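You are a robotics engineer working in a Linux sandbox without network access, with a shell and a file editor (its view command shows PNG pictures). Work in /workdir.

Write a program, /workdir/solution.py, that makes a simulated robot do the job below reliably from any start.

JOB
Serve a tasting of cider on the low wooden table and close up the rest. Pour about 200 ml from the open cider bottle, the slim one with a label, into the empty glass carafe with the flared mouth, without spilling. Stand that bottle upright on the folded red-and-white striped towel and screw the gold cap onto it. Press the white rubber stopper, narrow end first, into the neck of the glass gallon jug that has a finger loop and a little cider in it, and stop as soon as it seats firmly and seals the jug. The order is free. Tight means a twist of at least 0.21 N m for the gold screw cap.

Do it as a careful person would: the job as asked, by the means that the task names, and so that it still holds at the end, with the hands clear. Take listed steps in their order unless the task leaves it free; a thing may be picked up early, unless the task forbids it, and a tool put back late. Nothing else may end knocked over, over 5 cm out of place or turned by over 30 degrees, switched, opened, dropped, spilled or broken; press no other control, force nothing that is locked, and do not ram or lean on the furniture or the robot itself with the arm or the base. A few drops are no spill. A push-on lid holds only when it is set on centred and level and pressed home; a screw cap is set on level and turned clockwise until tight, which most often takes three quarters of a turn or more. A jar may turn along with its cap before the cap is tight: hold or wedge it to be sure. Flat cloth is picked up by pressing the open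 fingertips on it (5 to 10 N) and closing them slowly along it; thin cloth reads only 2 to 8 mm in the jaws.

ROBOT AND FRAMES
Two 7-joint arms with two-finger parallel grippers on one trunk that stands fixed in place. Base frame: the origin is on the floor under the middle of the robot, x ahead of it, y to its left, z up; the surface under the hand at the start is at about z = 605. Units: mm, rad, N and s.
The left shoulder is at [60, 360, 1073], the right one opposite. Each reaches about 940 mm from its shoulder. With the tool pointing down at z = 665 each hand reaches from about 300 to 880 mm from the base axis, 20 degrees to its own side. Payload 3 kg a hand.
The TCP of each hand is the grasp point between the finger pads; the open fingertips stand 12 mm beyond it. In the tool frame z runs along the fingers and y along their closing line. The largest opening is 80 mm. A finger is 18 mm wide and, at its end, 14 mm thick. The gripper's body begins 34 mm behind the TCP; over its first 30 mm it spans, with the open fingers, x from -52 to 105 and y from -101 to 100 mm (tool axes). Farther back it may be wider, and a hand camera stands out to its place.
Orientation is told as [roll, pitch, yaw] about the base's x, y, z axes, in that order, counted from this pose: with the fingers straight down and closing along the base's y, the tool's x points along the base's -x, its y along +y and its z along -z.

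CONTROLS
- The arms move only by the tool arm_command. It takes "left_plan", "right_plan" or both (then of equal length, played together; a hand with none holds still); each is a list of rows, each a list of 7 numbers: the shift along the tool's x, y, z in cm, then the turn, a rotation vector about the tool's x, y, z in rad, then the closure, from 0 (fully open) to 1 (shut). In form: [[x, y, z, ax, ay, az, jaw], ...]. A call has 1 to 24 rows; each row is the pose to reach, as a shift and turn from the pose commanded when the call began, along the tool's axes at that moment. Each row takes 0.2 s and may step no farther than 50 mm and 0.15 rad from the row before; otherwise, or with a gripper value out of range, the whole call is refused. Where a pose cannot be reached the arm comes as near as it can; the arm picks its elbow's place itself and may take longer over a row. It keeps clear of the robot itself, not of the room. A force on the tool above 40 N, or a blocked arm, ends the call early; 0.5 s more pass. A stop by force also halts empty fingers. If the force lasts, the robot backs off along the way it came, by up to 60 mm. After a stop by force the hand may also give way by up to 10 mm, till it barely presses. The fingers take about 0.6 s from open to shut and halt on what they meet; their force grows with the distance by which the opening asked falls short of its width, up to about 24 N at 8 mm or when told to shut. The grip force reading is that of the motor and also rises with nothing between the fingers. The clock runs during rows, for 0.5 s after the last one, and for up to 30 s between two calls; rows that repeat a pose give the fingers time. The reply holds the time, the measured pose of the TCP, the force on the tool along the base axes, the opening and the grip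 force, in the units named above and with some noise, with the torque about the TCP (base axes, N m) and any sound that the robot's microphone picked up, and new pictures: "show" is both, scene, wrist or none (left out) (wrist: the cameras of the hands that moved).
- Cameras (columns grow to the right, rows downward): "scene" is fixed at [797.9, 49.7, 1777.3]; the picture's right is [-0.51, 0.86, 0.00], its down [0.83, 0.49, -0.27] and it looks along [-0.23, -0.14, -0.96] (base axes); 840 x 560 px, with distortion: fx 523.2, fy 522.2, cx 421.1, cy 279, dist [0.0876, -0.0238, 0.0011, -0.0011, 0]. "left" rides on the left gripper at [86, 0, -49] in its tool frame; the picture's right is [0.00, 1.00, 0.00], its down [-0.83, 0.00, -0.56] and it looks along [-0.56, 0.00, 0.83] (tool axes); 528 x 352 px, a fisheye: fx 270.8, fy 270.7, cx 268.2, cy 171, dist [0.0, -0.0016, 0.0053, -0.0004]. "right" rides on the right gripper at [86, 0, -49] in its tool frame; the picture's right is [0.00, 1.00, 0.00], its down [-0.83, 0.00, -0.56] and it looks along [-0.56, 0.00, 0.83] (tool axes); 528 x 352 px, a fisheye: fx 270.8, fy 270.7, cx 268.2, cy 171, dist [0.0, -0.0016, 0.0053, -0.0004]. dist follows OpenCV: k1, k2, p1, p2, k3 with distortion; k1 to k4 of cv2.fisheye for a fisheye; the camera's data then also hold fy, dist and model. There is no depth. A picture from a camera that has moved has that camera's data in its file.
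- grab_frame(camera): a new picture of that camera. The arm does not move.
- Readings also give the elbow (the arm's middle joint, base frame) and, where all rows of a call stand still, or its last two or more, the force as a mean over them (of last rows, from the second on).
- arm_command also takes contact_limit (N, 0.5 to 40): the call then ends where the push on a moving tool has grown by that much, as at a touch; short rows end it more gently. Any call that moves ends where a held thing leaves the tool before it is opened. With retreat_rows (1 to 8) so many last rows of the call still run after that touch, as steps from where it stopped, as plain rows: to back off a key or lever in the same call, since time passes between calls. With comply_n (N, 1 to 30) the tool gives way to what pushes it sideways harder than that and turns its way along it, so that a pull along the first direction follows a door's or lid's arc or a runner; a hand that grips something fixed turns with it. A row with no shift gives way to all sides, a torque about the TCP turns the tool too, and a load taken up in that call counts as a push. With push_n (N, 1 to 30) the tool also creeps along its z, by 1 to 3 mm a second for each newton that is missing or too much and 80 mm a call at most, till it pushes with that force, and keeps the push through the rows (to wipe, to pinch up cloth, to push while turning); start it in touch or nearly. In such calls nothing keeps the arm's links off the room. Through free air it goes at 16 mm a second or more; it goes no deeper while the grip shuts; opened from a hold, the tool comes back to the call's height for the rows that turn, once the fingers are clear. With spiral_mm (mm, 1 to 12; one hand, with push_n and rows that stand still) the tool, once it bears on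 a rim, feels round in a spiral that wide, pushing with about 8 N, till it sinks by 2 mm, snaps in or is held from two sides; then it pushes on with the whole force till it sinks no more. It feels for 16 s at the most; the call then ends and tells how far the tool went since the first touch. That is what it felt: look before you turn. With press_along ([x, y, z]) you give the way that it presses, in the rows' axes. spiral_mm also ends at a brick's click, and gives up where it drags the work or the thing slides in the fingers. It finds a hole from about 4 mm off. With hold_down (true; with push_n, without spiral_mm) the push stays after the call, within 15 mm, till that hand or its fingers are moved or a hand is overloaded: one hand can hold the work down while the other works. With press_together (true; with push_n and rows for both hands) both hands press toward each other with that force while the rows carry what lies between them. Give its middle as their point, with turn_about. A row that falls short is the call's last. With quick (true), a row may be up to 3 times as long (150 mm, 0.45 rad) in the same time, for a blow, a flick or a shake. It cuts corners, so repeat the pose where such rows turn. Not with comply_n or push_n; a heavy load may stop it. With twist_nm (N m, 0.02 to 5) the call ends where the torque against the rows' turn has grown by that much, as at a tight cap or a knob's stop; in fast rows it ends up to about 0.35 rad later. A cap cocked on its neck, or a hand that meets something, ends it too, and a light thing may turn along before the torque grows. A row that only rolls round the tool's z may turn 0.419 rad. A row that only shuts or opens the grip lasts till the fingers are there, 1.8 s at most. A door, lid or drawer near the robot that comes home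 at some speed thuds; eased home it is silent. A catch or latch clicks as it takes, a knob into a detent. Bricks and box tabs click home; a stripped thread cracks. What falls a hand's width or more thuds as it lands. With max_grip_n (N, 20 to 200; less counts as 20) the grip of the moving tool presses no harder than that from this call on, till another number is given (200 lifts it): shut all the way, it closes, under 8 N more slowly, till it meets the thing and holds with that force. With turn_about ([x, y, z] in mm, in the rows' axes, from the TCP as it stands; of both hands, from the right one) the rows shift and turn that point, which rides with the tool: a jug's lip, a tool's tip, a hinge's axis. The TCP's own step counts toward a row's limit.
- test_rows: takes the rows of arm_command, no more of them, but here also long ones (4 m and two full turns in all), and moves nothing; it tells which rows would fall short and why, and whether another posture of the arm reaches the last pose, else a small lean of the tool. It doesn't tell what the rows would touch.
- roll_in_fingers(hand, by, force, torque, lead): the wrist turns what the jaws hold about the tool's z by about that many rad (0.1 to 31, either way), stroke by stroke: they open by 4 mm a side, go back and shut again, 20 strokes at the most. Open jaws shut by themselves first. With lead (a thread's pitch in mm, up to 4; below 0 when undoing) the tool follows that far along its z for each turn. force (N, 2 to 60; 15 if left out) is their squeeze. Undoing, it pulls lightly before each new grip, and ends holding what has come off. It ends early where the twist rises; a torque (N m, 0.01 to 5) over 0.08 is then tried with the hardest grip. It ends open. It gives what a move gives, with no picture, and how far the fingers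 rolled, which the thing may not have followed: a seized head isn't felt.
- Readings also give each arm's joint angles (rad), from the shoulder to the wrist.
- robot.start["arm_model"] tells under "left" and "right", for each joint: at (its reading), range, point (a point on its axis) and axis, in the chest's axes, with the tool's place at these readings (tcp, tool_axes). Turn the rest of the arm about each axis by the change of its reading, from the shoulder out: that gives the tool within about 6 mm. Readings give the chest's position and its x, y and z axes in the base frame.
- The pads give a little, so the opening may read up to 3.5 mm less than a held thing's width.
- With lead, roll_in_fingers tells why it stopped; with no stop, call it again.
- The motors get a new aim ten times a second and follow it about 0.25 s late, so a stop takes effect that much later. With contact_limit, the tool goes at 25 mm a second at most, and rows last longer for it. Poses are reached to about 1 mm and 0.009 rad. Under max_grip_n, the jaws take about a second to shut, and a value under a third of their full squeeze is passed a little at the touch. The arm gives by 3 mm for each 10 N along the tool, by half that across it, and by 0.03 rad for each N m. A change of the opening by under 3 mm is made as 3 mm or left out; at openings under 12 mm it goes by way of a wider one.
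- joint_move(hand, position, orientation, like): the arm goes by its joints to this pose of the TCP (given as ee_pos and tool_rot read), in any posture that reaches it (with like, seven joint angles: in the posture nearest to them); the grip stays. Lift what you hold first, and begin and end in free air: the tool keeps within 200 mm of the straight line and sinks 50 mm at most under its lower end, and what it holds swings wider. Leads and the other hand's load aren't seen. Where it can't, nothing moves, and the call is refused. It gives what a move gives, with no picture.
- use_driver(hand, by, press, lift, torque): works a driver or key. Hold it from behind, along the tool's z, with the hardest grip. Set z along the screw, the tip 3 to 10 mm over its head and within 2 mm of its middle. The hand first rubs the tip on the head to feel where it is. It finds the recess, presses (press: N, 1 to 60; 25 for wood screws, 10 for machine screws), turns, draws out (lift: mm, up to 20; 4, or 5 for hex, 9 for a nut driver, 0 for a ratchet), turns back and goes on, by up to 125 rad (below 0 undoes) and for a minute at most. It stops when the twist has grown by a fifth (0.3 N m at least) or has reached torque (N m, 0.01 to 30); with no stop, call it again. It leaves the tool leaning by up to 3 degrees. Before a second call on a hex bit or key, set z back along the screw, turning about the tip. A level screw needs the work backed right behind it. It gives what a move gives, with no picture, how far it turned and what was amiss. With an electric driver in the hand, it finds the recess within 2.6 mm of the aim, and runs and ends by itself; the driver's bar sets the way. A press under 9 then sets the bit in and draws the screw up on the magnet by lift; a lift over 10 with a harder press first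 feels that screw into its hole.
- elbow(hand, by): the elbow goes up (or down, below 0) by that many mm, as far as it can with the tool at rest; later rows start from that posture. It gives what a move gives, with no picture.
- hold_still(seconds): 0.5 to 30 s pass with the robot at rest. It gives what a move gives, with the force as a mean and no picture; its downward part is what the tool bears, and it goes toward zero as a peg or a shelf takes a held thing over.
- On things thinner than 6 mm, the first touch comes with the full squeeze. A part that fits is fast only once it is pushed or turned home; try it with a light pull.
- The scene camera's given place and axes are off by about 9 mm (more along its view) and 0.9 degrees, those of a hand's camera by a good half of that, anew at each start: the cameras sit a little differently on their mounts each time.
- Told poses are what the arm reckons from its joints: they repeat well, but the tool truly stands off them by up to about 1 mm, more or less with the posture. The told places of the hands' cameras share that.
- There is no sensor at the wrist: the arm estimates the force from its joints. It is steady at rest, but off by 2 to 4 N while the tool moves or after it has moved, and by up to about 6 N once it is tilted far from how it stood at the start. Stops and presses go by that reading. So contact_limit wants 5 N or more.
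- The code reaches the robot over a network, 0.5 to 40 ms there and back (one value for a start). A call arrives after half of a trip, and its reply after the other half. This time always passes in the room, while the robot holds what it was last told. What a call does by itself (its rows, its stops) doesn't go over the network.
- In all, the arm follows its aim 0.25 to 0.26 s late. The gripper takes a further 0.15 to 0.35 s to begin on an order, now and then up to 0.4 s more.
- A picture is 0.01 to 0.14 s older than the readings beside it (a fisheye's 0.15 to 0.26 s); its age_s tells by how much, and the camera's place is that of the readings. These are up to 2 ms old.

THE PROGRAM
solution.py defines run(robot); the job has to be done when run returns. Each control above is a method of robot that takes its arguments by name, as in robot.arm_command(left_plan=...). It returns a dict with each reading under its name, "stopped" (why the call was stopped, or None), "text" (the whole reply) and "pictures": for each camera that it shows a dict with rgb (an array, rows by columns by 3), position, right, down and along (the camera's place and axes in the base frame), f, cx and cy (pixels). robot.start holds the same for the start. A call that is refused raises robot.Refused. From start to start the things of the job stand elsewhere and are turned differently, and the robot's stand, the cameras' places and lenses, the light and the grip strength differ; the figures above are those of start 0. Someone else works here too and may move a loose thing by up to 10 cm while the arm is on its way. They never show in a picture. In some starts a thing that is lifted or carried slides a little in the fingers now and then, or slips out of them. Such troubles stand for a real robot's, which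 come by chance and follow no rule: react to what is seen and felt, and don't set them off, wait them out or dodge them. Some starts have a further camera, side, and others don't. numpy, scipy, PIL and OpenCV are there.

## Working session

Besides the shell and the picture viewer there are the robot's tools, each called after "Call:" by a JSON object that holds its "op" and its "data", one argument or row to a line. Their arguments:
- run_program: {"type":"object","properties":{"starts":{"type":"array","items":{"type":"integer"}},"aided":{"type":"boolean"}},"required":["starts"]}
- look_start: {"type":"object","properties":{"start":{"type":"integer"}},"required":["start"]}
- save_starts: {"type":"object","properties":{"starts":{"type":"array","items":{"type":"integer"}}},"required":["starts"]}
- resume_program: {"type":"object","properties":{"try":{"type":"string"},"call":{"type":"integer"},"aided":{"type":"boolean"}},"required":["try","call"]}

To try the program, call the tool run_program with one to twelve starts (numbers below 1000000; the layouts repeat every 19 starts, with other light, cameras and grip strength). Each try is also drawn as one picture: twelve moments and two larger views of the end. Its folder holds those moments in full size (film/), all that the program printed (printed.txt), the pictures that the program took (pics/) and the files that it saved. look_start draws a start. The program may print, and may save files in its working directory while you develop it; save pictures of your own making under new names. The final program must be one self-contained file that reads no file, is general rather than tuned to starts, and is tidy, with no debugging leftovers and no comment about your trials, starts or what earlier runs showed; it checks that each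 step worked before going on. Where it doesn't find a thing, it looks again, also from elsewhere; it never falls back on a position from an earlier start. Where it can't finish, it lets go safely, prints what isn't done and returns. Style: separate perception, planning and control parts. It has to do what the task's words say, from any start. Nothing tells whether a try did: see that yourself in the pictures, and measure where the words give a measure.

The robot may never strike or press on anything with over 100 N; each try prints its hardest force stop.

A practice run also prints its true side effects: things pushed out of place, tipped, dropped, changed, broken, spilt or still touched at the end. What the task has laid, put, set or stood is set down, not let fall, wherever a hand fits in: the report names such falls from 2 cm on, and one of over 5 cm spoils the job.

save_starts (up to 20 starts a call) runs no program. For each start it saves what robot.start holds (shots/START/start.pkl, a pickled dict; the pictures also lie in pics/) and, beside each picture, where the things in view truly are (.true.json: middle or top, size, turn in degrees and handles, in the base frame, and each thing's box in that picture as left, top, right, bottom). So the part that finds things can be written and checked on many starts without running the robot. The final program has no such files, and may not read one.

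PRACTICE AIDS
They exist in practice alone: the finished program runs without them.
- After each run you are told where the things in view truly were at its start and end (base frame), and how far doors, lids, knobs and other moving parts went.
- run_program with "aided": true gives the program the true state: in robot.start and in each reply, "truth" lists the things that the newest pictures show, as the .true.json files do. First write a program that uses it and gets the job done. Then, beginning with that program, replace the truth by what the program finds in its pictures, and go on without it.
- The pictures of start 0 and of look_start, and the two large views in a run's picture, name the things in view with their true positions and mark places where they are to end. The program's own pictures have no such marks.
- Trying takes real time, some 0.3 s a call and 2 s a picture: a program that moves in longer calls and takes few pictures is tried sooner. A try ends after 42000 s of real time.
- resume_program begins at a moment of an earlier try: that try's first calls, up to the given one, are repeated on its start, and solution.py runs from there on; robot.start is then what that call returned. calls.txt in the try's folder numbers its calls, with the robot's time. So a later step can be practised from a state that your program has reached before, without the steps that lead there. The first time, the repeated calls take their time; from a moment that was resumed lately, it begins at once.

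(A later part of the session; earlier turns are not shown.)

```bash
cd /workdir; cat src/a_head.py src/b_shapes.py
```

```text
"""Pour a tasting of cider, cap the bottle, stand it on the towel and stopper the jug.

Units are mm, rad, N, s and ml. Places are in the base frame unless a name says otherwise.
"""
import warnings
from dataclasses import dataclass
from functools import cached_property
from itertools import islice

import cv2
import numpy as np
from scipy.ndimage import map_coordinates
from scipy.optimize import minimize
from scipy.spatial.distance import cdist
from scipy.spatial.transform import Rotation

HANDS = ("left", "right")
SIDE = {"left": 1.0, "right": -1.0}
OTHER = {"left": "right", "right": "left"}
TABLE_Z = 605.0
UP = np.array([0.0, 0.0, 1.0])
TOOL_DOWN = np.diag([-1.0, 1.0, -1.0])


class Trouble(Exception):
    """A step could not be done."""


class NoWay(Trouble):
    """No safe motion leads on from how things stand or are held."""


class Hopeless(Trouble):
    """Starting the step afresh would not mend it."""


# ----------------------------------------------------------------------------------------------
# Geometry
# ----------------------------------------------------------------------------------------------

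def unit(v):
    v = np.asarray(v, float)
    return v / np.linalg.norm(v, axis=-1, keepdims=True)


def turn(vector):
    return Rotation.from_rotvec(vector).as_matrix()


def turn_vector(matrix):
    return Rotation.from_matrix(matrix).as_rotvec()


def squared_up(matrix):
    return Rotation.from_matrix(matrix).as_matrix()


def about_z(angle):
    return turn(np.multiply.outer(angle, UP))


def heading(angle):
    return np.stack([np.cos(angle), np.sin(angle), np.zeros_like(angle)], -1)


def at_height(xy, z):
    xy = np.asarray(xy, float)[..., :2]
    return np.concatenate([xy, np.broadcast_to(z, xy.shape[:-1])[..., None]], -1)


def grid_around(centre, reach, step):
    ticks = np.arange(-reach, reach + step / 2, step)
    return np.stack(np.meshgrid(ticks, ticks, indexing="ij"), -1).reshape(-1, 2) + centre


def combinations(*axes):
    return [a.ravel() for a in np.meshgrid(*axes, indexing="ij")]


CAMERA_PLACE = np.array([85.8, 0.0, -47.6])
CAMERA_AXES = squared_up(np.array([[0, 1, 0], [-0.8262, 0, -0.5634], [-0.5634, 0, 0.8262]]).T)


def from_above(yaw, lean=0.0):
    """Tool axes with the fingers down, the hand leaning toward yaw about their closing line."""
    return about_z(yaw) @ TOOL_DOWN @ turn(np.multiply.outer(lean, [0.0, 1.0, 0.0]))


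def from_the_side(yaw):
    """Tool axes with the fingers level, pointing along yaw, and the camera underneath."""
    return about_z(yaw) @ np.array([[0.0, 0.0, 1.0], [0.0, 1.0, 0.0], [-1.0, 0.0, 0.0]])


def yaw_of(axes):
    """The yaw of a tool that points down or lies level."""
    return np.arctan2(-axes[0, 1], axes[1, 1])


def looking(eye, target, picture_down):
    """Tool pose that puts the hand camera at eye, looking at target."""
    along = unit(np.subtract(target, eye))
    right = unit(np.cross(picture_down, along))
    axes = np.stack([right, np.cross(along, right), along], -1) @ CAMERA_AXES.T
    return eye - axes @ CAMERA_PLACE, axes


# ----------------------------------------------------------------------------------------------
# The things of the job
# ----------------------------------------------------------------------------------------------

class Shape:
    """A round thing: its (height, radius) profile and the (height, radius, samples) rings that show."""

    def __init__(self, profile, rings, spacing=10.0, opaque=False):
        self.heights, self.radii = np.array(profile, float).T
        self.height, self.radius = self.heights[-1], self.radii.max()
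        self.rings, self.opaque = rings, opaque
        self.levels = np.arange(self.heights[0] + spacing / 2, self.height, spacing)

    def radius_at(self, height):
        return np.interp(height, self.heights, self.radii)

    def outline(self, eye):
        """Edge points, their outward directions and weights, for eyes given in the thing's own frame."""
        bearing, distance = np.arctan2(eye[:, 1:2], eye[:, :1]), np.hypot(eye[:, :1], eye[:, 1:2]) + 1e-6
        radius = self.radius_at(self.levels)
        slope = (self.radius_at(self.levels + 2) - self.radius_at(self.levels - 2)) / 4
        facing = np.clip((radius - slope * (self.levels - eye[:, 2:])) / distance, -1, 1)
        parts = []
        for side in (1, -1):
            out = heading(bearing + side * np.arccos(facing))
            parts.append((out * radius[:, None] + np.outer(self.levels, UP), out - np.outer(slope, UP),
                          np.sqrt(1 - facing ** 2)))
        for height, ring, count in self.rings:
            around = (np.arange(count) + 0.5) * 2 * np.pi / count
            points = heading(bearing + around) * ring + height * UP
            face_on = (eye[:, 2:] - height) * (height - self.height / 2) > 0
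            shown = face_on | (np.cos(around) * distance > ring) | (not self.opaque)
            parts.append((points, np.cross(heading(bearing + around + np.pi / 2), points - eye[:, None]), shown))
        points, outward, weights = (np.concatenate(column, 1) for column in zip(*parts))
        return points, unit(outward), weights


SHAPES = {
    "bottle": Shape([(3, 37), (170, 36), (182, 34), (200, 28.5), (220, 21), (240, 15), (250, 13.5), (280, 13.5)],
                    [(278, 13.5, 12), (5, 37, 16)]),
    "carafe": Shape([(3, 48), (115, 48), (140, 41), (160, 34), (180, 28.5), (197, 27), (210, 28), (250, 36)],
                    [(248, 34, 32), (3, 48, 16)]),
    "jug": Shape([(3, 75), (100, 77), (178, 77), (190, 75), (200, 69), (220, 55), (240, 37), (255, 22), (262, 19),
                  (305, 21)], [(303, 21, 12), (28, 77, 24)]),
    "carboy": Shape([(20, 120), (300, 115), (320, 110), (340, 97), (372, 28), (430, 28)],
                    [(22, 120, 24), (107, 117, 24), (182, 115, 24), (261, 114, 24)], 20.0),
    "stopper": Shape([(0, 15.2), (32.5, 19.4)], [(32.5, 18.9, 32), (0, 15.0, 32)], 4.0, opaque=True),
    "cap": Shape([(0, 15.6), (15.5, 15.6)], [(15.5, 15.2, 32), (0, 15.6, 32)], 4.0, opaque=True),
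}
MOUTHS = {
    "bottle": Shape([(215, 22.5), (240, 14.5), (250, 12.5), (280, 12.5)], [(280, 12.3, 24)], 5.0),
    "jug": Shape([(285, 20.5), (305, 22)], [(305, 20.5, 32)], 5.0),
}
# Upright cylinders, as (radius, height), that enclose each thing.
ENVELOPES = {
    "bottle": [(37, 200), (29, 235), (17, 285)],
    "carafe": [(49, 160), (38, 250)],
    "jug": [(82, 290), (40, 326)],
    "carboy": [(128, 375), (45, 445)],
    "stopper": [(20, 34)],
    "cap": [(16, 16)],
    "towel": [(112, 18)],
    "unseen": [(190, 326)],
}
GLASSWARE, CLOSURES = ("bottle", "carafe", "jug", "carboy"), ("stopper", "cap")
TOWEL_SIDE, TOWEL_HEIGHT, PRESSED_TOWEL_HEIGHT = 160.0, 17.0, 13.0
CARAFE_BORE, CARAFE_FLOOR, BOTTLE_FLOOR = 45.3, 6.0, 12.5
GRASP_HEIGHT = 130.0      # of the fingers above the bottle's foot


@dataclass
class Stance:
    """Where a round thing is, in the base frame or a tool's: its foot and the way that its axis points."""
    foot: np.ndarray
    axis: np.ndarray

    def point(self, height):
        return self.foot + np.multiply.outer(height, self.axis)

    def balls(self, shape):
        heights = np.linspace(min(25.0, shape.height / 2), shape.height - 8, 1 + int(shape.height // 30))
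        return np.c_[self.point(heights), shape.radius_at(heights) + 3]


def standing(xy, z=TABLE_Z):
    return Stance(at_height(xy, z), UP)


def floor_under(places, things):
    """The height of what a thing at each of the places stands on: the table or the towel."""
    off_towel = np.linalg.norm(np.asarray(places)[..., :2] - things.get("towel", np.inf), axis=-1)
    return TABLE_Z + PRESSED_TOWEL_HEIGHT * (off_towel < 0.4 * TOWEL_SIDE)


@dataclass
class Grip:
    """How a thing is meant to sit in the tool's frame, and the opening that the fingers then read."""
    foot: tuple
    frame: np.ndarray
    width: float

    def stance(self, slide=0.0):
        """The stance after the thing has slid down along its axis."""
        return Stance(self.foot - np.multiply.outer(slide, self.frame[:, 2]), self.frame[:, 2])


GRIPS = {
    "bottle": Grip((GRASP_HEIGHT, 0.0, 4.5), from_the_side(0.0).T, 73.0),
    "stopper": Grip((0.0, 0.0, 28.0), TOOL_DOWN, 38.0),
    "cap": Grip((0.0, 0.0, 14.5), TOOL_DOWN, 31.5),
}
```

```bash
cd /workdir; cat src/c_perception.py
```

```text
# ----------------------------------------------------------------------------------------------
# Perception
# ----------------------------------------------------------------------------------------------

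NO_BALLS = np.zeros((0, 4))
FIELD_OF_VIEW = 1.04      # rad off the axis; the corners beyond it are dark
TABLE_AREA = (290.0, 1090.0, -500.0, 400.0)
TABLE_MIDDLE = (420.0, 860.0, -260.0, 220.0)
WOOD, GOLD, WHITE, RED = range(4)
PLAIN_SCORES = {"carboy": 0.4, "jug": 0.55, "carafe": 0.5, "bottle": 0.42, "towel": 0.8, "stopper": 0.85, "cap": 0.85,
                "mouth": 0.25}
FOUND, GONE = 0.6, 0.3
FARTHEST_MOVE = 120.0
SEEMING_MOVES = {"stopper": 55.0, "cap": 35.0}      # by which a small thing's top looks out of place from a low angle
SEEMING_SLIDE = 1.3       # the bevels of a held closure make it look lower by this much

# Straight edges of the open finger at +y, from end to end in the tool's frame, bright side to the right.
FINGER_EDGES = np.array([
    [9.24, -47.68, 10.50, 9.41, -47.71, -3.70], [9.04, -46.53, -4.57, -8.99, -46.21, -4.81],
    [7.22, -37.89, 11.71, 7.26, -47.59, 11.85], [9.27, -52.81, -3.72, 9.54, -52.55, 9.90],
    [11.65, -62.61, -21.19, 9.86, -53.62, -4.73], [-8.31, -46.07, -3.93, -8.63, -53.65, -18.25],
    [10.78, -63.32, -30.68, 10.92, -63.20, -21.07]]).reshape(-1, 2, 3)


def area_grid(area, step):
    return np.stack(np.meshgrid(np.arange(*area[:2], step), np.arange(*area[2:], step), indexing="ij"), -1)


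def blurred(image, sigma):
    return cv2.GaussianBlur(image, (0, 0), sigma)


def sample(image, pixels):
    """The image's values at any array of (column, row) places; zero outside."""
    flat = pixels.reshape(-1, 2).astype(np.float32)
    padded = np.concatenate([flat, np.zeros((-len(flat) % 1024, 2), np.float32)]).reshape(-1, 1024, 2)
    values = cv2.remap(image, padded, None, cv2.INTER_LINEAR)
    return values.reshape(-1, *image.shape[2:])[:len(flat)].reshape(pixels.shape[:-1] + image.shape[2:])


def ramp(values, low, high):
    return np.clip((values - low) / (high - low), 0, 1)


def steps_in(profile):
    """For each sample, how much higher the profile is after it than before it."""
    return np.correlate(np.pad(profile, 6, "edge"), np.r_[-np.ones(6), 0, np.ones(6)] / 6, "valid")


def finger_balls(opening):
    """Balls in the tool's frame that cover the hand as its own camera sees it."""
    finger = [(0, 5, 6, 12), (0, 5, -5, 12), (0, 14, -14, 14), (0, 20, -27, 15)]
    return np.array([(x, side * (opening / 2 + y), z, radius) for x, y, z, radius in finger for side in (1, -1)]
                    + [(0, y, -64, 36) for y in (-100, -70, -35, 0, 35, 70, 100)], float)


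def placed(balls, place, axes):
    return np.c_[place + balls[:, :3] @ axes.T, balls[:, 3]]


class View:
    """A picture of a hand camera. Balls that stand for the arms hide what lies behind them."""

    def __init__(self, picture, mount=np.zeros(6), wood=np.zeros(2), balls=NO_BALLS):
        self.picture, self.wood, self.balls = picture, wood, balls
        self.rgb = picture["rgb"].astype(np.float32)
        self.focal, self.centre = np.array([picture["f"], picture["fy"]]), np.array([picture["cx"], picture["cy"]])
        self.told_axes = squared_up(np.c_[picture["right"], picture["down"], picture["along"]])
        self.mounted(mount)

    def mounted(self, mount):
        """Correct the told pose by a shift and a turn along the camera's own axes."""
        self.mount = mount
        self.eye, self.axes = self.picture["position"] + self.told_axes @ mount[:3], self.told_axes @ turn(mount[3:])
        return self

    def in_tool_frame(self):
        right, down, along = CAMERA_AXES.T
        picture = dict(self.picture, position=CAMERA_PLACE, right=right, down=down, along=along)
        return View(picture, self.mount, self.wood)

    def stretch(self, angle):
        return np.polyval([*self.picture["dist"][3::-1], 1.0], angle ** 2)

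    def project(self, points):
        local = (points - self.eye) @ self.axes
        across = np.hypot(local[..., 0], local[..., 1]) + 1e-9
        angle = np.arctan2(across, local[..., 2])
        scale = angle * self.stretch(np.minimum(angle, 1.3)) / across
        return local[..., :2] * scale[..., None] * self.focal + self.centre

    def depth_behind(self, balls):
        """How far the camera sees, for every fourth pixel."""
        rows, columns = np.mgrid[:self.rgb.shape[0]:4, :self.rgb.shape[1]:4]
        flat = (np.stack([columns, rows], -1) - self.centre) / self.focal
        bent = np.linalg.norm(flat, axis=-1, keepdims=True) + 1e-9
        angle = bent / self.stretch(bent)
        rays = np.concatenate([flat / bent * np.sin(angle), np.cos(angle)], -1) @ self.axes.T
        offsets = balls[:, :3] - self.eye
        along = rays @ offsets.T
        inside = balls[:, 3] ** 2 - (offsets ** 2).sum(1) + along ** 2
        front = along - np.sqrt(np.maximum(inside, 0))
        depth = np.where((inside > 0) & (front > 0), front, 5000.0).min(-1, initial=5000.0)
        depth[angle[..., 0] > FIELD_OF_VIEW] = 0
        return depth.astype(np.float32)

    @cached_property
    def depth(self):
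        return self.depth_behind(self.balls)

    def shows(self, points, pixels, depth=None):
        """1 for the points that are in plain sight, else 0."""
        nearness = 1 / np.maximum(self.depth if depth is None else depth, 1) - 1
        return (sample(nearness, pixels / 4) + 1) * np.linalg.norm(points - self.eye, axis=-1) < 1

    @cached_property
    def edges(self):
        """Edge direction as a doubled angle, with a length near 1 on any clear edge."""
        smooth = blurred(np.sqrt(self.rgb), 0.7)
        across, down = cv2.Sobel(smooth, -1, 1, 0), cv2.Sobel(smooth, -1, 0, 1)
        parts = [across ** 2 - down ** 2, 2 * across * down, across ** 2 + down ** 2]
        tensor = blurred(np.dstack([part.sum(2) for part in parts]), 0.7)
        return tensor[..., :2] / (tensor[..., 2:] + 6 * np.median(tensor[..., 2]) + 1e-6)

    @cached_property
    def tint(self):
        """Log ratios of red to green and of green to blue, less those of the table's wood."""
        light = np.log(blurred(self.rgb, 0.8) + 4)
        return (light[..., :2] - light[..., 1:] - self.wood).astype(np.float32)

    @cached_property
    def colours(self):
        """How much each pixel looks like wood, gold, white and red."""
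        red, yellow = self.tint[..., 0], self.tint[..., 1]
        return np.dstack([ramp(np.hypot(red, 0.6 * yellow), 0.17, 0.1),
                          ramp(yellow, 0.2, 0.45),
                          ramp(-red - yellow, 0.17, 0.3) * ramp(self.rgb.mean(2), 30, 60),
                          ramp(red - yellow, 0.14, 0.45) * ramp(red, -0.2, -0.05)]).astype(np.float32)


def about_the_tcp(change):
    """A camera mount that is turned about the TCP, not about the lens."""
    pivot = -CAMERA_AXES.T @ CAMERA_PLACE
    return np.r_[change[:3] + pivot - turn(change[3:]) @ pivot, change[3:]]


def mount_from_fingers(views):
    """The mount that lays the edges of the open fingers onto their mean picture."""
    ends = np.concatenate([FINGER_EDGES, FINGER_EDGES[:, ::-1] * [1, -1, 1]])
    points = (ends[:, :1] + (ends[:, 1:] - ends[:, :1]) * np.linspace(0.12, 0.88, 12)[:, None]).reshape(-1, 3)
    onward = points + np.repeat(0.1 * unit(ends[:, 1] - ends[:, 0]), 12, axis=0)
    whiteness = np.mean([np.sqrt(view.rgb.min(2)) for view in views], 0)
    camera, scale = views[0].in_tool_frame(), np.array([1, 1, 1, 0.003, 0.003, 0.003])

    def misfit(change, slopes, shifts=np.zeros(3)):
        camera.mounted(about_the_tcp(change * scale))
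        moved = (shifts @ CAMERA_AXES.T)[..., None, :]
        pixels = camera.project(points - moved)
        along = unit(camera.project(onward - moved) - pixels)
        down, across = (map_coordinates(slope, np.moveaxis(pixels, -1, 0)[::-1], order=1) for slope in slopes)
        rise = down * along[..., 0] - across * along[..., 1]
        fingers = (np.sign(rise) * np.sqrt(np.abs(rise) + 0.05)).reshape(*rise.shape[:-1], 2, -1).mean(-1)
        return 2e-4 * change[3:] @ change[3:] - fingers.mean(-1) + 0.25 * np.ptp(fingers, axis=-1)

    slopes = {sigma: np.gradient(blurred(whiteness, sigma)) for sigma in (3, 2, 0.9)}
    shifts = np.stack(combinations(np.arange(-15, 15.1, 1.25), np.arange(-15, 15.1, 1.25), np.arange(-24, 25, 3.0)), 1)
    fits = []
    for shift in shifts[np.argsort(misfit(np.zeros(6), slopes[3], shifts))[:3]]:
        change = np.r_[shift, 0, 0, 0]
        for sigma in (2, 0.9):
            change = minimize(misfit, change, (slopes[sigma],), "Powell", options=dict(xtol=1e-2, ftol=1e-5)).x
        fits.append(change)
    return about_the_tcp(min(fits, key=lambda fit: misfit(fit, slopes[0.9])) * scale)


def mount_from_grain(views, mount):
    """The mount, tilted about the TCP till the table's grain agrees between the views."""
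    table, grains, seen = at_height(area_grid(TABLE_AREA, 3.0), TABLE_Z).reshape(-1, 3), [], 0
    for view in views:
        far = cv2.resize(view.depth, view.rgb.shape[1::-1]) > 4000
        bare = cv2.erode((far & (view.colours[..., WOOD] > 0.1)).astype(np.float32), np.ones((11, 11)))
        light = np.log(view.rgb.mean(2) + 8)
        grain = blurred(light, 1.0) - blurred(light, 3.0)
        grains.append(np.dstack([np.tanh(grain / (2.2 * np.median(np.abs(grain[bare > 0])))) * bare, bare]))
        seen = seen + sample(bare, view.mounted(mount).project(table))
    table = table[seen > 1.5]

    def tilted(milliradians):
        tilt = about_the_tcp(np.r_[0, 0, 0, milliradians / 1000, 0])
        return np.r_[tilt[:3] + turn(tilt[3:]) @ mount[:3], turn_vector(turn(tilt[3:]) @ turn(mount[3:]))]

    def discord(milliradians):
        grain, bare = np.array([sample(image, view.mounted(tilted(milliradians)).project(table))
                                for view, image in zip(views, grains)]).transpose(2, 0, 1)
        return -(grain.sum(0) ** 2 - (grain ** 2).sum(0)).sum() / ((grain ** 2 * (bare.sum(0) - bare)).sum() + 1e-6)

    guess = min(grid_around(0, 16, 4.0), key=discord)
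    options = dict(initial_simplex=guess + np.array([[0, 0], [2, 0], [0, 2]]), xatol=0.1, fatol=1)
    return tilted(minimize(discord, guess, method="Nelder-Mead", options=options).x)


def calibrate(views):
    """A camera's mount and its tint of wood, from views of the table with the fingers open."""
    middle = at_height(area_grid(TABLE_MIDDLE, 10.0), TABLE_Z)
    wood = np.median(np.concatenate([sample(view.tint, view.project(middle))[view.shows(middle, view.project(middle))]
                                     for view in views]), 0)
    views = [View(view.picture, wood=wood, balls=view.balls) for view in views]
    return mount_from_grain(views, mount_from_fingers(views)), wood


def outline_match(views, shape, feet, frames=None, blur=0.0):
    """For each foot, how well the shape's outline lies on edges, and in how many views' worth it shows."""
    match, shown, whole = 0.0, 0.0, 0.0
    for view in views:
        if frames is None:
            points, outward, weights = shape.outline(view.eye - feet)
        else:
            points, outward, weights = shape.outline(((view.eye - feet)[:, None] @ frames)[:, 0])
            points, outward = points @ frames.swapaxes(-1, -2), outward @ frames.swapaxes(-1, -2)
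        points = points + feet[:, None]
        pixels = view.project(points)
        across, down = np.moveaxis(view.project(points + 0.2 * outward) - pixels, -1, 0)
        edges = sample(blurred(view.edges, blur) if blur else view.edges, pixels)
        agreement = edges[..., 0] * (across ** 2 - down ** 2) + edges[..., 1] * 2 * across * down
        agreement = agreement / (across ** 2 + down ** 2 + 1e-12)
        visible = weights * view.shows(points, pixels)
        match, shown, whole = match + (agreement * visible).sum(1), shown + visible.sum(1), whole + weights.sum(1)
    return match / (shown + 0.15 * whole), len(views) * shown / whole


@dataclass
class Sighting:
    """The best place found for a thing, how well it fits there and in how many views' worth it shows."""
    xy: np.ndarray
    score: float
    shown: float


def refined(views, shape, xy, reach, z=TABLE_Z):
    """The upright shape's best place within reach of xy."""
    for span, step in ((reach, max(reach / 7, 0.75)), (1.5, 0.25)):
        places = grid_around(xy, span, step)
        scores, shown = outline_match(views, shape, at_height(places, z))
        best = scores.argmax()
        xy = places[best]
    return Sighting(xy, scores[best], shown[best])


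def apart_from(places, things, margin):
    """Which of the places lie clear of the footprints of the things."""
    clear = np.ones(len(places), bool)
    for name, xy in things.items():
        radius = TOWEL_SIDE / 2 if name == "towel" else SHAPES[name].radius
        clear &= np.linalg.norm(places - xy, axis=1) > radius + margin
    return clear


def glass_balls(things):
    return np.vstack([NO_BALLS] + [standing(things[name]).balls(SHAPES[name]) for name in GLASSWARE if name in things])


def area_around(xy, reach):
    return xy[0] - reach, xy[0] + reach, xy[1] - reach, xy[1] + reach


def find_glass(views, name, area, things):
    shape = SHAPES[name]
    places = area_grid(area, 7.0).reshape(-1, 2)
    feet = at_height(places, floor_under(places, things))
    scores = np.concatenate([outline_match(views, shape, part, blur=1.5)[0]
                             for part in np.array_split(feet, 1 + len(feet) // 2000)])
    taken = {other: xy for other, xy in things.items() if other in GLASSWARE}
    best = feet[np.argmax(scores - ~apart_from(places, taken, shape.radius - 15))]
    return refined(views, shape, best[:2], 5.0, best[2])


class ColourMap:
    """The views' colours laid onto a level plane over an area and a border around it."""

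    def __init__(self, views, area, step, border, z, things):
        cells = at_height(area_grid(np.add(area, np.array([-1, 1, -1, 1]) * border * step), step), z)
        self.colours, self.shown = 0.0, 0.0
        for view in views:
            pixels = view.project(cells)
            through_glass = ~view.shows(cells, pixels, view.depth_behind(glass_balls(things)))
            weight = (view.shows(cells, pixels) * np.where(through_glass, 0.15, 1.0)).astype(np.float32)
            self.colours = self.colours + sample(view.colours, pixels) * weight[..., None]
            self.shown = self.shown + weight
        self.inner = (slice(border, -border),) * 2
        self.places = cells[self.inner].reshape(-1, 3)[:, :2]
        self.offsets = grid_around(0, border * step, step).reshape(2 * border + 1, -1, 2)

    def mean(self, image, patch):
        """The image's mean under the patch, for each place of the area."""
        return cv2.filter2D(image, -1, (patch / patch.sum()).astype(np.float32))[self.inner].ravel()

    def share(self, colour, patch):
        return self.mean(self.colours[..., colour], patch) / (self.mean(self.shown, patch) + 0.15)

    def best(self, scores, patch):
        index = scores.argmax()
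        return Sighting(self.places[index], scores[index], self.mean(self.shown, patch)[index])


def find_small(views, name, area, things):
    """The cap or the stopper, however it lies: a spot of its colour with wood around it."""
    plane = ColourMap(views, area, 2.5, 20, TABLE_Z + SHAPES[name].height / 2, things)
    radius = np.linalg.norm(plane.offsets, axis=-1)
    spot, ring, colour = radius < 17, (radius > 34) & (radius < 48), GOLD if name == "cap" else WHITE
    scores = (plane.share(colour, spot) - 1.5 * plane.share(colour, ring)) * ramp(plane.share(WOOD, ring), 0.1, 0.4)
    return plane.best(scores * apart_from(plane.places, things, 10), spot)


def find_towel(views, area, things):
    """A square of cloth with red stripes in it and wood around it."""
    plane = ColourMap(views, area, 4.0, 36, TABLE_Z + TOWEL_HEIGHT / 2, things)
    red, white, wood = (plane.colours[..., colour] / (plane.shown + 0.15) for colour in (RED, WHITE, WOOD))
    cloth, sightings = 2.5 * red + 0.3 * white - wood, []
    for angle in np.radians(np.arange(0, 90, 10)):
        out = np.abs(plane.offsets @ about_z(angle)[:2, :2]).max(-1) - TOWEL_SIDE / 2
        inside, around = ramp(out, 2, -2), ramp(out, 2, 6) * (out < 26)
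        contrast = plane.mean(cloth, inside) - 0.6 * plane.mean(cloth, around)
        sightings.append(plane.best(contrast * ramp(plane.mean(red, inside), 0.01, 0.08), inside))
    return max(sightings, key=lambda sighting: sighting.score)


def find_worktop(views, things):
    """The outline of the largest stretch of bare wood."""
    plane = ColourMap(views, TABLE_AREA, 10.0, 2, TABLE_Z, things)
    patch = np.ones((3, 3))
    bare = (plane.share(WOOD, patch) > 0.7) & (plane.mean(plane.shown, patch) > 2.5)
    patches = cv2.connectedComponents(bare.reshape(area_grid(TABLE_AREA, 10.0).shape[:2]).astype(np.uint8))[1].ravel()
    largest = 1 + np.argmax(np.bincount(patches, minlength=2)[1:])
    return cv2.convexHull(np.vstack([plane.places[patches == largest], *things.values()]).astype(np.float32))


def find(views, name, area, things):
    """Search an area for one thing, given the known places. A plain sighting scores about 1."""
    others = {other: xy for other, xy in things.items() if other != name}
    if name == "towel":
        sighting = find_towel(views, area, others)
    else:
        sighting = (find_glass if name in GLASSWARE else find_small)(views, name, area, others)
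    return Sighting(sighting.xy, sighting.score / PLAIN_SCORES[name], sighting.shown)


def seems_moved(views, name, things):
    """Whether the views show the thing plainly somewhere else than in its known place."""
    here = find(views, name, area_around(things[name], 3.5), things)
    if here.shown < 0.6 or here.score > 0.8:
        return False
    best = find(views, name, area_around(things[name], FARTHEST_MOVE), things)
    moved = np.linalg.norm(best.xy - things[name]) > SEEMING_MOVES.get(name, 10.0)
    return moved and best.score > max(FOUND, here.score + 0.3)


@dataclass
class Attitude:
    """How a closure rests on the table: its middle, its axis's tilt from upright, and where its top points."""
    middle: np.ndarray
    tilt: float
    bearing: float
    score: float


def best_attitude(view, shape, middle, tilt, bearings):
    """The place near the middle and the bearing at which a closure with that tilt fits best."""
    for reach, step, blur in ((14.0, 2.0, 1.5), (2.5, 0.5, 0.0)):
        middles = at_height(grid_around(middle[:2], reach, step), middle[2])
        frames = about_z(bearings) @ turn([0.0, tilt, 0.0])
        scores = np.array([outline_match([view], shape, middles - shape.height / 2 * frame[:, 2], frame, blur)[0]
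                           for frame in frames])
        way, place = np.unravel_index(scores.argmax(), scores.shape)
        middle, bearing = middles[place], bearings[way]
        bearings = bearing + np.linspace(-0.2, 0.2, 7)
    return Attitude(middle, tilt, bearing, scores.max())


def shows_hollow(view, middle, outward):
    """Whether the cap's end that faces the camera is the open one: a flat top is evenly lit, a hollow is not."""
    disc = grid_around(0, 11, 1.0)
    disc = disc[np.linalg.norm(disc, axis=1) < 11.5]
    frame = Rotation.align_vectors(outward, UP)[0].as_matrix()
    points = middle + at_height(disc, SHAPES["cap"].height / 2) @ frame.T
    light, slopes = np.log(sample(blurred(view.rgb[..., 0], 1.0), view.project(points)) + 8), at_height(disc, 1.0)
    return np.std(light - slopes @ np.linalg.lstsq(slopes, light, rcond=None)[0]) > 0.07


def closure_attitude(view, name, foot):
    """Whether the cap or stopper near a point stands upright, on its head, or lies on its side."""
    shape = SHAPES[name]
    on_end, on_side = foot + shape.height / 2 * UP, foot + shape.radii.mean() * UP
    lying = np.arctan2(shape.height, np.ptp(shape.radii))
    fits = [best_attitude(view, shape, on_end, tilt, np.zeros(1)) for tilt in (0.0, np.pi)]
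    fits.append(best_attitude(view, shape, on_side, lying, np.radians(np.arange(0, 360, 15.0))))
    best = max(fits, key=lambda fit: fit.score - 0.02 * (fit.tilt > 0))
    axis = heading(best.bearing) * np.sin(best.tilt) + UP * np.cos(best.tilt)
    top_shown = axis @ (view.eye - best.middle) > 0
    if name == "cap" and top_shown == shows_hollow(view, best.middle, axis if top_shown else -axis):
        return Attitude(best.middle, np.pi - best.tilt, best.bearing + np.pi, best.score)
    return best


def slide_of_closure(view, name):
    """How far the cap or stopper has slid down in the fingers of the hand that took the view."""
    slides, x, y = combinations(np.arange(-6, 18, 0.5), [-1.2, 0.0, 1.2], [-0.7, 0.0, 0.7])
    feet = GRIPS[name].stance(slides).foot + np.c_[x, y, 0 * x]
    scores = outline_match([view.in_tool_frame()], SHAPES[name], feet, GRIPS[name].frame, 0.8)[0]
    return slides[np.argmax(scores - 0.002 * np.abs(slides))] - SEEMING_SLIDE


def slide_by_outline(view, stance):
    """Roughly how much lower than its supposed stance the upright bottle hangs."""
    slides, aside = combinations(np.arange(-10, 60, 1.5), np.arange(-6, 6.1, 1.5))
    feet = stance.point(-slides) + np.outer(aside, unit(np.cross(UP, view.eye - stance.foot)))
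    scores, shown = outline_match([view], SHAPES["bottle"], feet)
    return slides[scores.argmax()] * (shown.mean() > 0.4)


def slide_by_cider(view, stance):
    """How far beyond its supposed foot the tilted bottle ends, going by where its cider does; 0 if that is hidden."""
    sight, heights, around = view.eye - stance.foot, np.arange(-50.0, 40.0), np.linspace(-0.7, 0.7, 15)[:, None]
    aside = unit(np.cross(stance.axis, sight))
    outermost = np.cross(aside, stance.axis) * np.sign(sight @ stance.axis)
    arc = SHAPES["bottle"].radius * (np.cos(around) * outermost + np.sin(around) * aside)
    arcs = stance.point(heights)[:, None] + arc
    pixels = view.project(arcs)
    rise = steps_in(np.median(ramp(sample(view.tint, pixels)[..., 1], -0.25, 0.0), 1))
    end = rise.argmax()
    if rise[end] < 0.45 or view.shows(arcs, pixels)[max(end - 6, 0):end + 6].mean() < 0.8:
        return 0.0
    return BOTTLE_FLOOR - heights[end]


def crossed_bearings(views, shape, xy, z=TABLE_Z):
    """Where the lines of sight to an upright shape cross, which small faults of the shape do not shift."""
    sightings = [refined([view], shape, xy, 9.0, z) for view in views]
    points = np.array([sighting.xy for sighting in sightings])
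    along = unit(points - [view.eye[:2] for view in views])
    weights = np.array([max(sighting.score, 0.01) ** 2 for sighting in sightings])[:, None, None]
    trust = weights * (np.eye(2) - 0.95 * along[:, :, None] * along[:, None, :])
    crossing = np.linalg.solve(trust.sum(0), (trust @ points[..., None]).sum(0))[:, 0]
    return Sighting(crossing, np.mean([sighting.score for sighting in sightings]) / PLAIN_SCORES["mouth"], len(views))


WALL_HEIGHTS = np.arange(-8, 60, 0.5)
FAR_EDGE_RISE = 2.0       # by which a calm surface looks higher on the far wall than on the near one


def carafe_walls(view, carafe):
    """The log colours of the carafe's near wall and of its far wall, at each of WALL_HEIGHTS."""
    bearing, around = np.arctan2(*(view.eye[:2] - carafe)[::-1]), np.linspace(-0.8, 0.8, 17)
    angles = np.array([bearing + around, bearing + np.pi + 0.7 * around])
    walls = at_height(carafe, TABLE_Z) + CARAFE_BORE * heading(angles)[:, None] + np.outer(WALL_HEIGHTS, UP)[:, None]
    return np.log(sample(view.rgb, view.project(walls)) + 6).mean(2)


def steepest_drop(profile, low, high):
    return WALL_HEIGHTS[np.argmin(np.where((WALL_HEIGHTS >= low) & (WALL_HEIGHTS <= high), steps_in(profile), np.inf))]


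def cider_in_carafe(walls, empty_walls):
    """The volume in the carafe, from where its walls differ from how they looked when it was empty.

    Seen from a little above, the amber of the near wall deepens steadily from the floor up to the surface.
    The surface's far edge evens out the waves, but can be trusted only against a plain background.
    """
    heights, (near, far) = WALL_HEIGHTS, walls - empty_walls
    exposure = np.median(near[:10], 0)
    amber, shade = (near - exposure) @ [1, 0, -1], -(far - exposure).mean(1)
    peak = np.argmax(amber - 0.008 * np.maximum(heights - CARAFE_FLOOR, 0))
    rising = (heights < heights[peak]) & (amber > 0.06) & (amber < 0.3)
    if amber[peak] < 0.3 or rising.sum() < 3:
        return 200 * float(np.clip(amber[heights < 25].max() - 0.03, 0, 0.3))
    floor = np.clip(np.polyfit(amber[rising], heights[rising], 1)[1], CARAFE_FLOOR - 5, CARAFE_FLOOR + 5)
    level = steepest_drop(amber, heights[peak], heights[peak] + 14)
    far_edge = level + FAR_EDGE_RISE
    if np.ptp(empty_walls[1, np.abs(heights - far_edge) < 8].mean(1)) < 0.15:
        level += 0.4 * (steepest_drop(shade, far_edge - 6, far_edge + 6) - far_edge)
    return np.pi * CARAFE_BORE ** 2 * (level - floor + 0.4) / 1000
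```

```bash
cd /workdir; cat src/f_control.py src/g_cell.py
```

```text
# ----------------------------------------------------------------------------------------------
# Control
# ----------------------------------------------------------------------------------------------

FULL_OPENING = 80.0
FINGER_WIDTH = 18.0
FINGERTIPS = 12.0         # beyond the TCP


class Rig:
    """The robot's controls in terms of poses in the base frame."""

    def __init__(self, robot):
        self.robot = robot
        self.readings = robot.start
        self.arms = {hand: Arm(robot.start, hand) for hand in HANDS}
        self.closure = {hand: 0.0 for hand in HANDS}
        self.sounds = ""

    def call(self, control, **arguments):
        """Run a control, keep its readings and return why it was cut short, if it was."""
        try:
            self.readings = getattr(self.robot, control)(**arguments)
        except self.robot.Refused as refusal:
            raise Trouble(f"the robot refused a move ({refusal})") from refusal
        self.sounds += str(self.readings.get("heard") or "")
        return self.readings["stopped"]

    def pose(self, hand):
        attitude = Rotation.from_euler("xyz", self.readings[hand + "_tool_rot"]).as_matrix()
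        return np.array(self.readings[hand + "_ee_pos"]), attitude @ TOOL_DOWN

    def posture(self, hand):
        return np.array(self.readings[hand + "_joint angles"])

    def opening(self, hand):
        return self.readings[hand + "_grip_width"]

    def force(self, hand):
        return np.array(self.readings[hand + "_wrist_force"])

    def rest(self, seconds=0.5):
        self.call("hold_still", seconds=seconds)

    def picture(self, camera):
        return self.robot.grab_frame(camera=camera)["pictures"][camera]

    def rows(self, hand, steps, **options):
        """Play steps (shift in mm, turn in rad; tool axes). Returns why they were cut short, if they were."""
        plan = [[*map(float, np.asarray(step[:3]) / 10), *map(float, step[3:]), self.closure[hand]] for step in steps]
        return self.call("arm_command", **{hand + "_plan": plan}, **options)

    def grip(self, hand, opening):
        self.closure[hand] = float(1 - opening / FULL_OPENING)
        self.rows(hand, np.zeros((3, 6)))
        return self.opening(hand)

    def glide(self, hand, route, speed=150.0, spin=0.55, **options):
        """Go through the poses in straight lines, easing in and out. Returns why it stopped, if it did."""
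        poses = [self.pose(hand), *route]
        legs = [(b[0] - a[0], turn_vector(a[1].T @ b[1])) for a, b in zip(poses, poses[1:])]
        ends = np.cumsum(1e-3 + (np.linalg.norm(legs, axis=-1) / [speed, spin]).max(1))
        count = int(np.ceil(ends[-1] / 0.2)) + (2 if ends[-1] > 0.4 else 0)
        pace = np.minimum(np.minimum(np.arange(1, count + 1), np.arange(count, 0, -1)), 3.0)
        aims = []
        for progress in np.interp(np.cumsum(pace) / pace.sum() * ends[-1], np.r_[0, ends], np.arange(len(poses))):
            leg = min(int(progress), len(legs) - 1)
            shift, swing = np.multiply(legs[leg], progress - leg)
            aims.append((poses[leg][0] + shift, poses[leg][1] @ turn(swing)))
        place, axes = poses[0]
        for batch in np.array_split(np.arange(count), int(np.ceil(count / 20))):
            steps = [np.r_[axes.T @ (aims[i][0] - place), turn_vector(axes.T @ aims[i][1])] for i in batch]
            if self.rows(hand, steps, **options):
                return self.readings["stopped"]
            place, axes = aims[batch[-1]]
        return None

    def miss(self, hand, place, axes):
        here, tool = self.pose(hand)
        return np.linalg.norm(place - here), np.linalg.norm(turn_vector(tool.T @ axes))

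    def go(self, hand, route, within=1.5, **options):
        """Glide along the route and correct the last pose till it is within so many mm."""
        if self.glide(hand, route, **options):
            raise Trouble(f"the {hand} hand met something on its way")
        for _ in range(3):
            shift, swing = self.miss(hand, *route[-1])
            if shift > 25 or swing > 0.15:
                raise Trouble(f"the {hand} hand fell short of a pose")
            if max(shift, swing * 150) < within:
                break
            self.glide(hand, route[-1:])

    def lower(self, hand, lowest):
        """Go down till what the hand holds stands firm. A jolt can feign one touch, so it takes two that agree."""
        touches = [np.inf]
        for _ in range(4):
            place, axes = self.pose(hand)
            if not self.glide(hand, [(at_height(place, lowest), axes)], speed=12, contact_limit=6):
                return False
            touches.append(self.pose(hand)[0][2])
            if touches[-2] - touches[-1] < 6:
                break
        return True

    def swing(self, hand, postures):
        """Go through the postures by the joints, in hops short enough to keep to the planned way."""
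        arm = self.arms[hand]
        for goal in postures:
            here = self.posture(hand)
            hops = int(np.ceil(np.abs(goal - here).max() / 0.8))
            for share in np.arange(1, hops + 1) / hops:
                q = here + (goal - here) * share
                place, axes = (part[0] for part in arm.forward(q)[:2])
                with warnings.catch_warnings():
                    warnings.filterwarnings("ignore", "Gimbal lock")
                    attitude = Rotation.from_matrix(axes @ TOOL_DOWN).as_euler("xyz")
                if self.call("joint_move", hand=hand, position=place.tolist(), orientation=attitude.tolist(),
                             like=q.tolist()):
                    raise Trouble(f"the {hand} arm met something on its way")


# ----------------------------------------------------------------------------------------------
# The workcell: what is known of the table, kept up to date by looking, and safe moves on it
# ----------------------------------------------------------------------------------------------

# Views of the left camera as (eye, target, picture's down); the right camera's are their mirror image.
SURVEY = np.array([((560, 400, 1150), (620, 130, 605), (0.3, -1, 0)),
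                   ((600, 170, 1130), (600, 40, 605), (-0.2, -1, 0)),
                   ((400, 230, 1200), (660, 60, 605), (1, -0.3, 0)),
                   ((470, 20, 1160), (660, 0, 605), (1, 0, 0)),
                   ((420, -40, 1130), (600, 120, 605), (0.5, 1, 0))])
SECOND_SURVEY = np.array([((640, 420, 1200), (700, 200, 605), (0, -1, 0)),
                          ((680, 200, 1220), (720, 100, 605), (0, -1, 0)),
                          ((380, 330, 1130), (560, 200, 605), (1, -0.6, 0))])
OVERVIEW = np.array([(540, 430, 1170), (620, 40, 605), (0.2, -1, 0)])
ASIDE = np.array([400.0, 480.0, 1150.0])
SEARCH_ORDER = ("carboy", "jug", "carafe", "bottle", "towel", "stopper", "cap")
EMPTY_FINGERS = 10.0


def mirrored(points, hand):
    return points * [1, SIDE[hand], 1]


class Workcell:
    def __init__(self, robot):
        self.rig = Rig(robot)
        self.cameras = {hand: () for hand in HANDS}
        self.places = {}          # of the things that stand on the table
        self.gripped = {}         # hand: name of what it grips
        self.slides = {}          # hand: how far that thing has slid in the fingers
        self.lean = None          # at which the right hand has to set down a closure that it holds awkwardly
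        self.doubted = set()      # things that have to be looked for again
        self.steady = set()       # things that were doubted in this step and had not moved
        self.missed = []          # a name for each search that found nothing
        self.worktop = None       # outline of the table top

    def carries(self, hand):
        return hand in self.gripped and self.gripped[hand] not in self.places

    def free_hands(self):
        return [hand for hand in HANDS if hand not in self.gripped]

    def hold(self, hand):
        return GRIPS[self.gripped[hand]].stance(self.slides[hand])

    def held(self, hand):
        """The stance of the gripped thing in the base frame."""
        (place, axes), hold = self.rig.pose(hand), self.hold(hand)
        return Stance(place + axes @ hold.foot, axes @ hold.axis)

    def load(self, hand):
        return self.hold(hand).balls(SHAPES[self.gripped[hand]]) if self.carries(hand) else NO_BALLS

    def body(self, hand):
        return self.rig.arms[hand].body(self.rig.posture(hand), self.load(hand))

    def doubt(self, name, reason):
        """Mark a thing to be looked for again, and return the trouble to raise."""
        self.doubted.add(name)
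        return Trouble(reason)

    def place(self, name):
        if name in self.places:
            return self.places[name]
        if self.missed.count(name) > 1:
            raise Hopeless(f"the {name} is nowhere to be seen on the table")
        raise self.doubt(name, f"the {name} was not found")

    def foot(self, name):
        return at_height(self.place(name), floor_under(self.place(name), self.places))

    def free_spots(self, near, ignoring, elbowroom=0.0):
        """Places on the table that are well clear of the things; near ones with that much room come first."""
        spots = area_grid(TABLE_AREA, 45.0).reshape(-1, 2)
        others = {name: xy for name, xy in self.places.items() if name != ignoring}
        inland = np.array([cv2.pointPolygonTest(self.worktop, tuple(spot), True) for spot in spots])
        spots = spots[(inland > 65) & apart_from(spots, others, 70)]
        if not len(spots):
            raise NoWay("there is no free place on the table")
        glass = glass_balls(others)
        room = (np.linalg.norm(spots[:, None] - glass[:, :2], axis=-1) - glass[:, 3]).min(1, initial=elbowroom)
        return spots[np.argsort(np.linalg.norm(spots - near[:2], axis=1) - 4 * room)]

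    # Moving

    def planner(self, hand, lifting=None, other_balls=None):
        """A planner for the hand as it is, or as it will be once it has lifted the thing named."""
        obstacles = [("unseen" if name in self.doubted and name in GLASSWARE[:3] else name, xy)
                     for name, xy in self.places.items() if name != lifting]
        load = self.load(hand)
        if lifting and not self.carries(hand):
            load = GRIPS[lifting].stance().balls(SHAPES[lifting])
        other_balls = self.body(OTHER[hand]) if other_balls is None else other_balls
        return Planner(self.rig.arms[hand], self.rig.posture(hand), obstacles, other_balls, load)

    def enter(self, planner, hand, choices, cost=None):
        """Swing the arm into the first posture of the best choice that it can get to, and return its option."""
        choices = planner.ranked(choices, cost)
        for index in range(min(len(choices), 12)):
            path = planner.joint_path(choices.first[index])
            if path is not None:
                self.rig.swing(hand, path)
                return choices.option[index]
        raise NoWay(f"the {hand} arm has no free way to its work")

    def rise(self, hand):
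        """Take the hand straight up from among the glassware, as far as the arm can."""
        pose = self.rig.pose(hand)
        planner = Planner(self.rig.arms[hand], self.rig.posture(hand), [], self.body(OTHER[hand]))
        for height in np.arange(CLEAR_Z - pose[0][2], 15, -50):
            if len(planner.following(planner.staying(), [raised(pose, height)])):
                self.rig.go(hand, [raised(pose, height)], within=10)
                return

    def stand_by(self, hand):
        """Take the hand out of the way, to where its camera overlooks the table."""
        place, axes = looking(*mirrored(OVERVIEW, hand))
        if self.rig.miss(hand, place, axes)[0] > 20:
            self.rise(hand)
            planner = self.planner(hand)
            self.enter(planner, hand, planner.entering(place, axes[None], 24))

    # Looking

    def view(self, hand):
        rig = self.rig
        links = rig.arms[hand].body(rig.posture(hand))[len(TOOL_BALLS):]
        in_hand = np.vstack([finger_balls(rig.opening(hand)), self.load(hand)])
        balls = np.vstack([self.body(OTHER[hand]), links, placed(in_hand, *rig.pose(hand))])
        return View(rig.picture(hand), *self.cameras[hand], balls=balls)

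    def settled_view(self, hand):
        self.rig.rest()
        return self.view(hand)

    def sweep(self, hand, viewpoints):
        """Views from high above the table, with the other hand aside."""
        views = []
        for viewpoint in viewpoints:
            self.rig.go(hand, [looking(*mirrored(viewpoint, hand))], within=10, speed=200)
            views.append(self.settled_view(hand))
        self.rig.go(hand, [(mirrored(ASIDE, hand), TOOL_DOWN)], within=10, speed=200)
        return views

    def survey(self):
        """Calibrate both cameras and find everything, looking from further places if need be."""
        self.rig.go("right", [(mirrored(ASIDE, "right"), TOOL_DOWN)], within=10, speed=200)
        views = []
        for viewpoints in (SURVEY, SECOND_SURVEY):
            for hand in HANDS:
                swept = self.sweep(hand, viewpoints)
                self.cameras[hand] = self.cameras[hand] or calibrate(swept)
                views += [View(view.picture, *self.cameras[hand], view.balls) for view in swept]
            self.places = {}
            for name in SEARCH_ORDER:
                sighting = find(views, name, TABLE_AREA, self.places)
                if sighting.score > FOUND:
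                    self.places[name] = sighting.xy
            if all(name in self.places for name in SEARCH_ORDER[1:]):
                break
        if len(self.places) < 4:
            raise Trouble("too little was recognised on the table")
        self.worktop = find_worktop(views, self.places)

    def review(self, *hands):
        """Check by these cameras that nothing has been moved, and return their views."""
        self.rig.rest()
        views = [self.view(hand) for hand in hands]
        for name in set(self.places) - self.steady - set(self.gripped.values()):
            if seems_moved(views, name, self.places):
                self.doubted.add(name)
        if self.doubted:
            raise Trouble(f"the {' and the '.join(sorted(self.doubted))} did not stay in place")
        return views

    def confirm(self, views, name, reach=8.0):
        """Check that a thing is still there, and return the best sighting of it within reach."""
        sighting = find(views, name, area_around(self.place(name), reach), self.places)
        gone = sighting.score < GONE or np.linalg.norm(sighting.xy - self.places[name]) > 18
        if gone and sighting.shown > 0.6 and name not in self.steady:
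            raise self.doubt(name, f"the {name} is not where it was")
        return sighting

    def look_at(self, name, xy, earlier=()):
        """Bring the right camera to a clear view from above of a thing at xy."""
        self.rise("right")
        height = min(ENVELOPES[name][-1][1], 250)
        points = np.vstack([at_height(grid_around(xy, 60, 60), TABLE_Z + z) for z in (10, height)])
        others = {other: place for other, place in self.places.items() if other != name}
        blockers, planner = np.vstack([self.body("left"), glass_balls(others)]), self.planner("right")
        choices, cost, _ = plan_lookout(planner, points.mean(0), points, blockers, (0.9, 0.7, 1.1), (460, 560), earlier)
        self.enter(planner, "right", choices, cost)

    def locate(self, name):
        """Look for a thing from several sides: first near where it was, then all over the table."""
        last = self.places.get(name, np.reshape(TABLE_MIDDLE, (2, 2)).mean(1))
        known = {other: xy for other, xy in self.places.items() if other not in self.doubted}
        views, aim = [], last
        for area in [area_around(last, FARTHEST_MOVE)] * 2 * (name in self.places) + [TABLE_AREA] * 3:
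            self.look_at(name, aim, [view.eye for view in views])
            views.append(self.settled_view("right"))
            sighting = find(views, name, area, known)
            if sighting.score > FOUND and sighting.shown > (1.5 if name in GLASSWARE else 0.8):
                if np.linalg.norm(sighting.xy - last) < 12:
                    self.steady.add(name)
                self.places[name] = sighting.xy
                self.doubted.remove(name)
                return
            aim = sighting.xy if sighting.score > FOUND else last
        self.doubted.remove(name)
        self.missed.append(name)
        if name in CLOSURES:
            self.places.pop(name, None)
        raise Trouble(f"the {name} was not found")

    def regroup(self):
        """Take stock after any trouble: see what the hands still hold and look for what is in doubt."""
        for hand in list(self.gripped):
            self.check_hold(hand)
        for name in [name for name in SEARCH_ORDER if name in self.doubted]:
            if "left" not in self.gripped:
                self.stand_by("left")
            self.locate(name)

    # Holding

    def take_hold(self, hand, name, leeway=3.5):
        """Shut the fingers on a thing. Returns whether their opening shows that they have it."""
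        if abs(self.rig.grip(hand, 0.0) - GRIPS[name].width) > leeway:
            self.rig.grip(hand, FULL_OPENING)
            return False
        self.gripped[hand], self.slides[hand] = name, 0.0
        return True

    def let_go(self, hand):
        self.rig.grip(hand, FULL_OPENING)
        del self.gripped[hand]

    def lift(self, hand):
        """Raise the gripped thing till its foot is at carrying height. Returns whether nothing upset that."""
        self.places.pop(self.gripped[hand], None)
        missing = TABLE_Z + LIFT - self.held(hand).foot[2]
        upset = missing > 5 and self.rig.glide(hand, [raised(self.rig.pose(hand), missing)], speed=70)
        self.check_hold(hand)
        return not upset

    def check_hold(self, hand):
        """The stance of the held thing in the fingers, corrected if their opening or camera shows a slide."""
        name, opening = self.gripped[hand], self.rig.opening(hand)
        if opening < EMPTY_FINGERS:
            self.places[name] = self.rig.pose(hand)[0][:2]
            self.let_go(hand)
            raise self.doubt(name, f"the {name} slipped out of the fingers")
        if name != "bottle":
            self.slides[hand] = slide_of_closure(self.view(hand), name)
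        elif opening < GRIPS[name].width - 3.5:
            shape = SHAPES[name]
            self.slides[hand] = np.interp(-opening / 2, -shape.radii, shape.heights) + FINGER_WIDTH / 2 - GRASP_HEIGHT
        return self.hold(hand)

    def bottle_slide(self, view):
        """How much farther than is known the carried bottle has slid, by a view of the right camera."""
        stance = self.held("left")
        view = View(view.picture, view.mount, view.wood, view.balls[len(self.load("left")):])
        return (slide_by_outline if stance.axis[2] > 0.9 else slide_by_cider)(view, stance)
```

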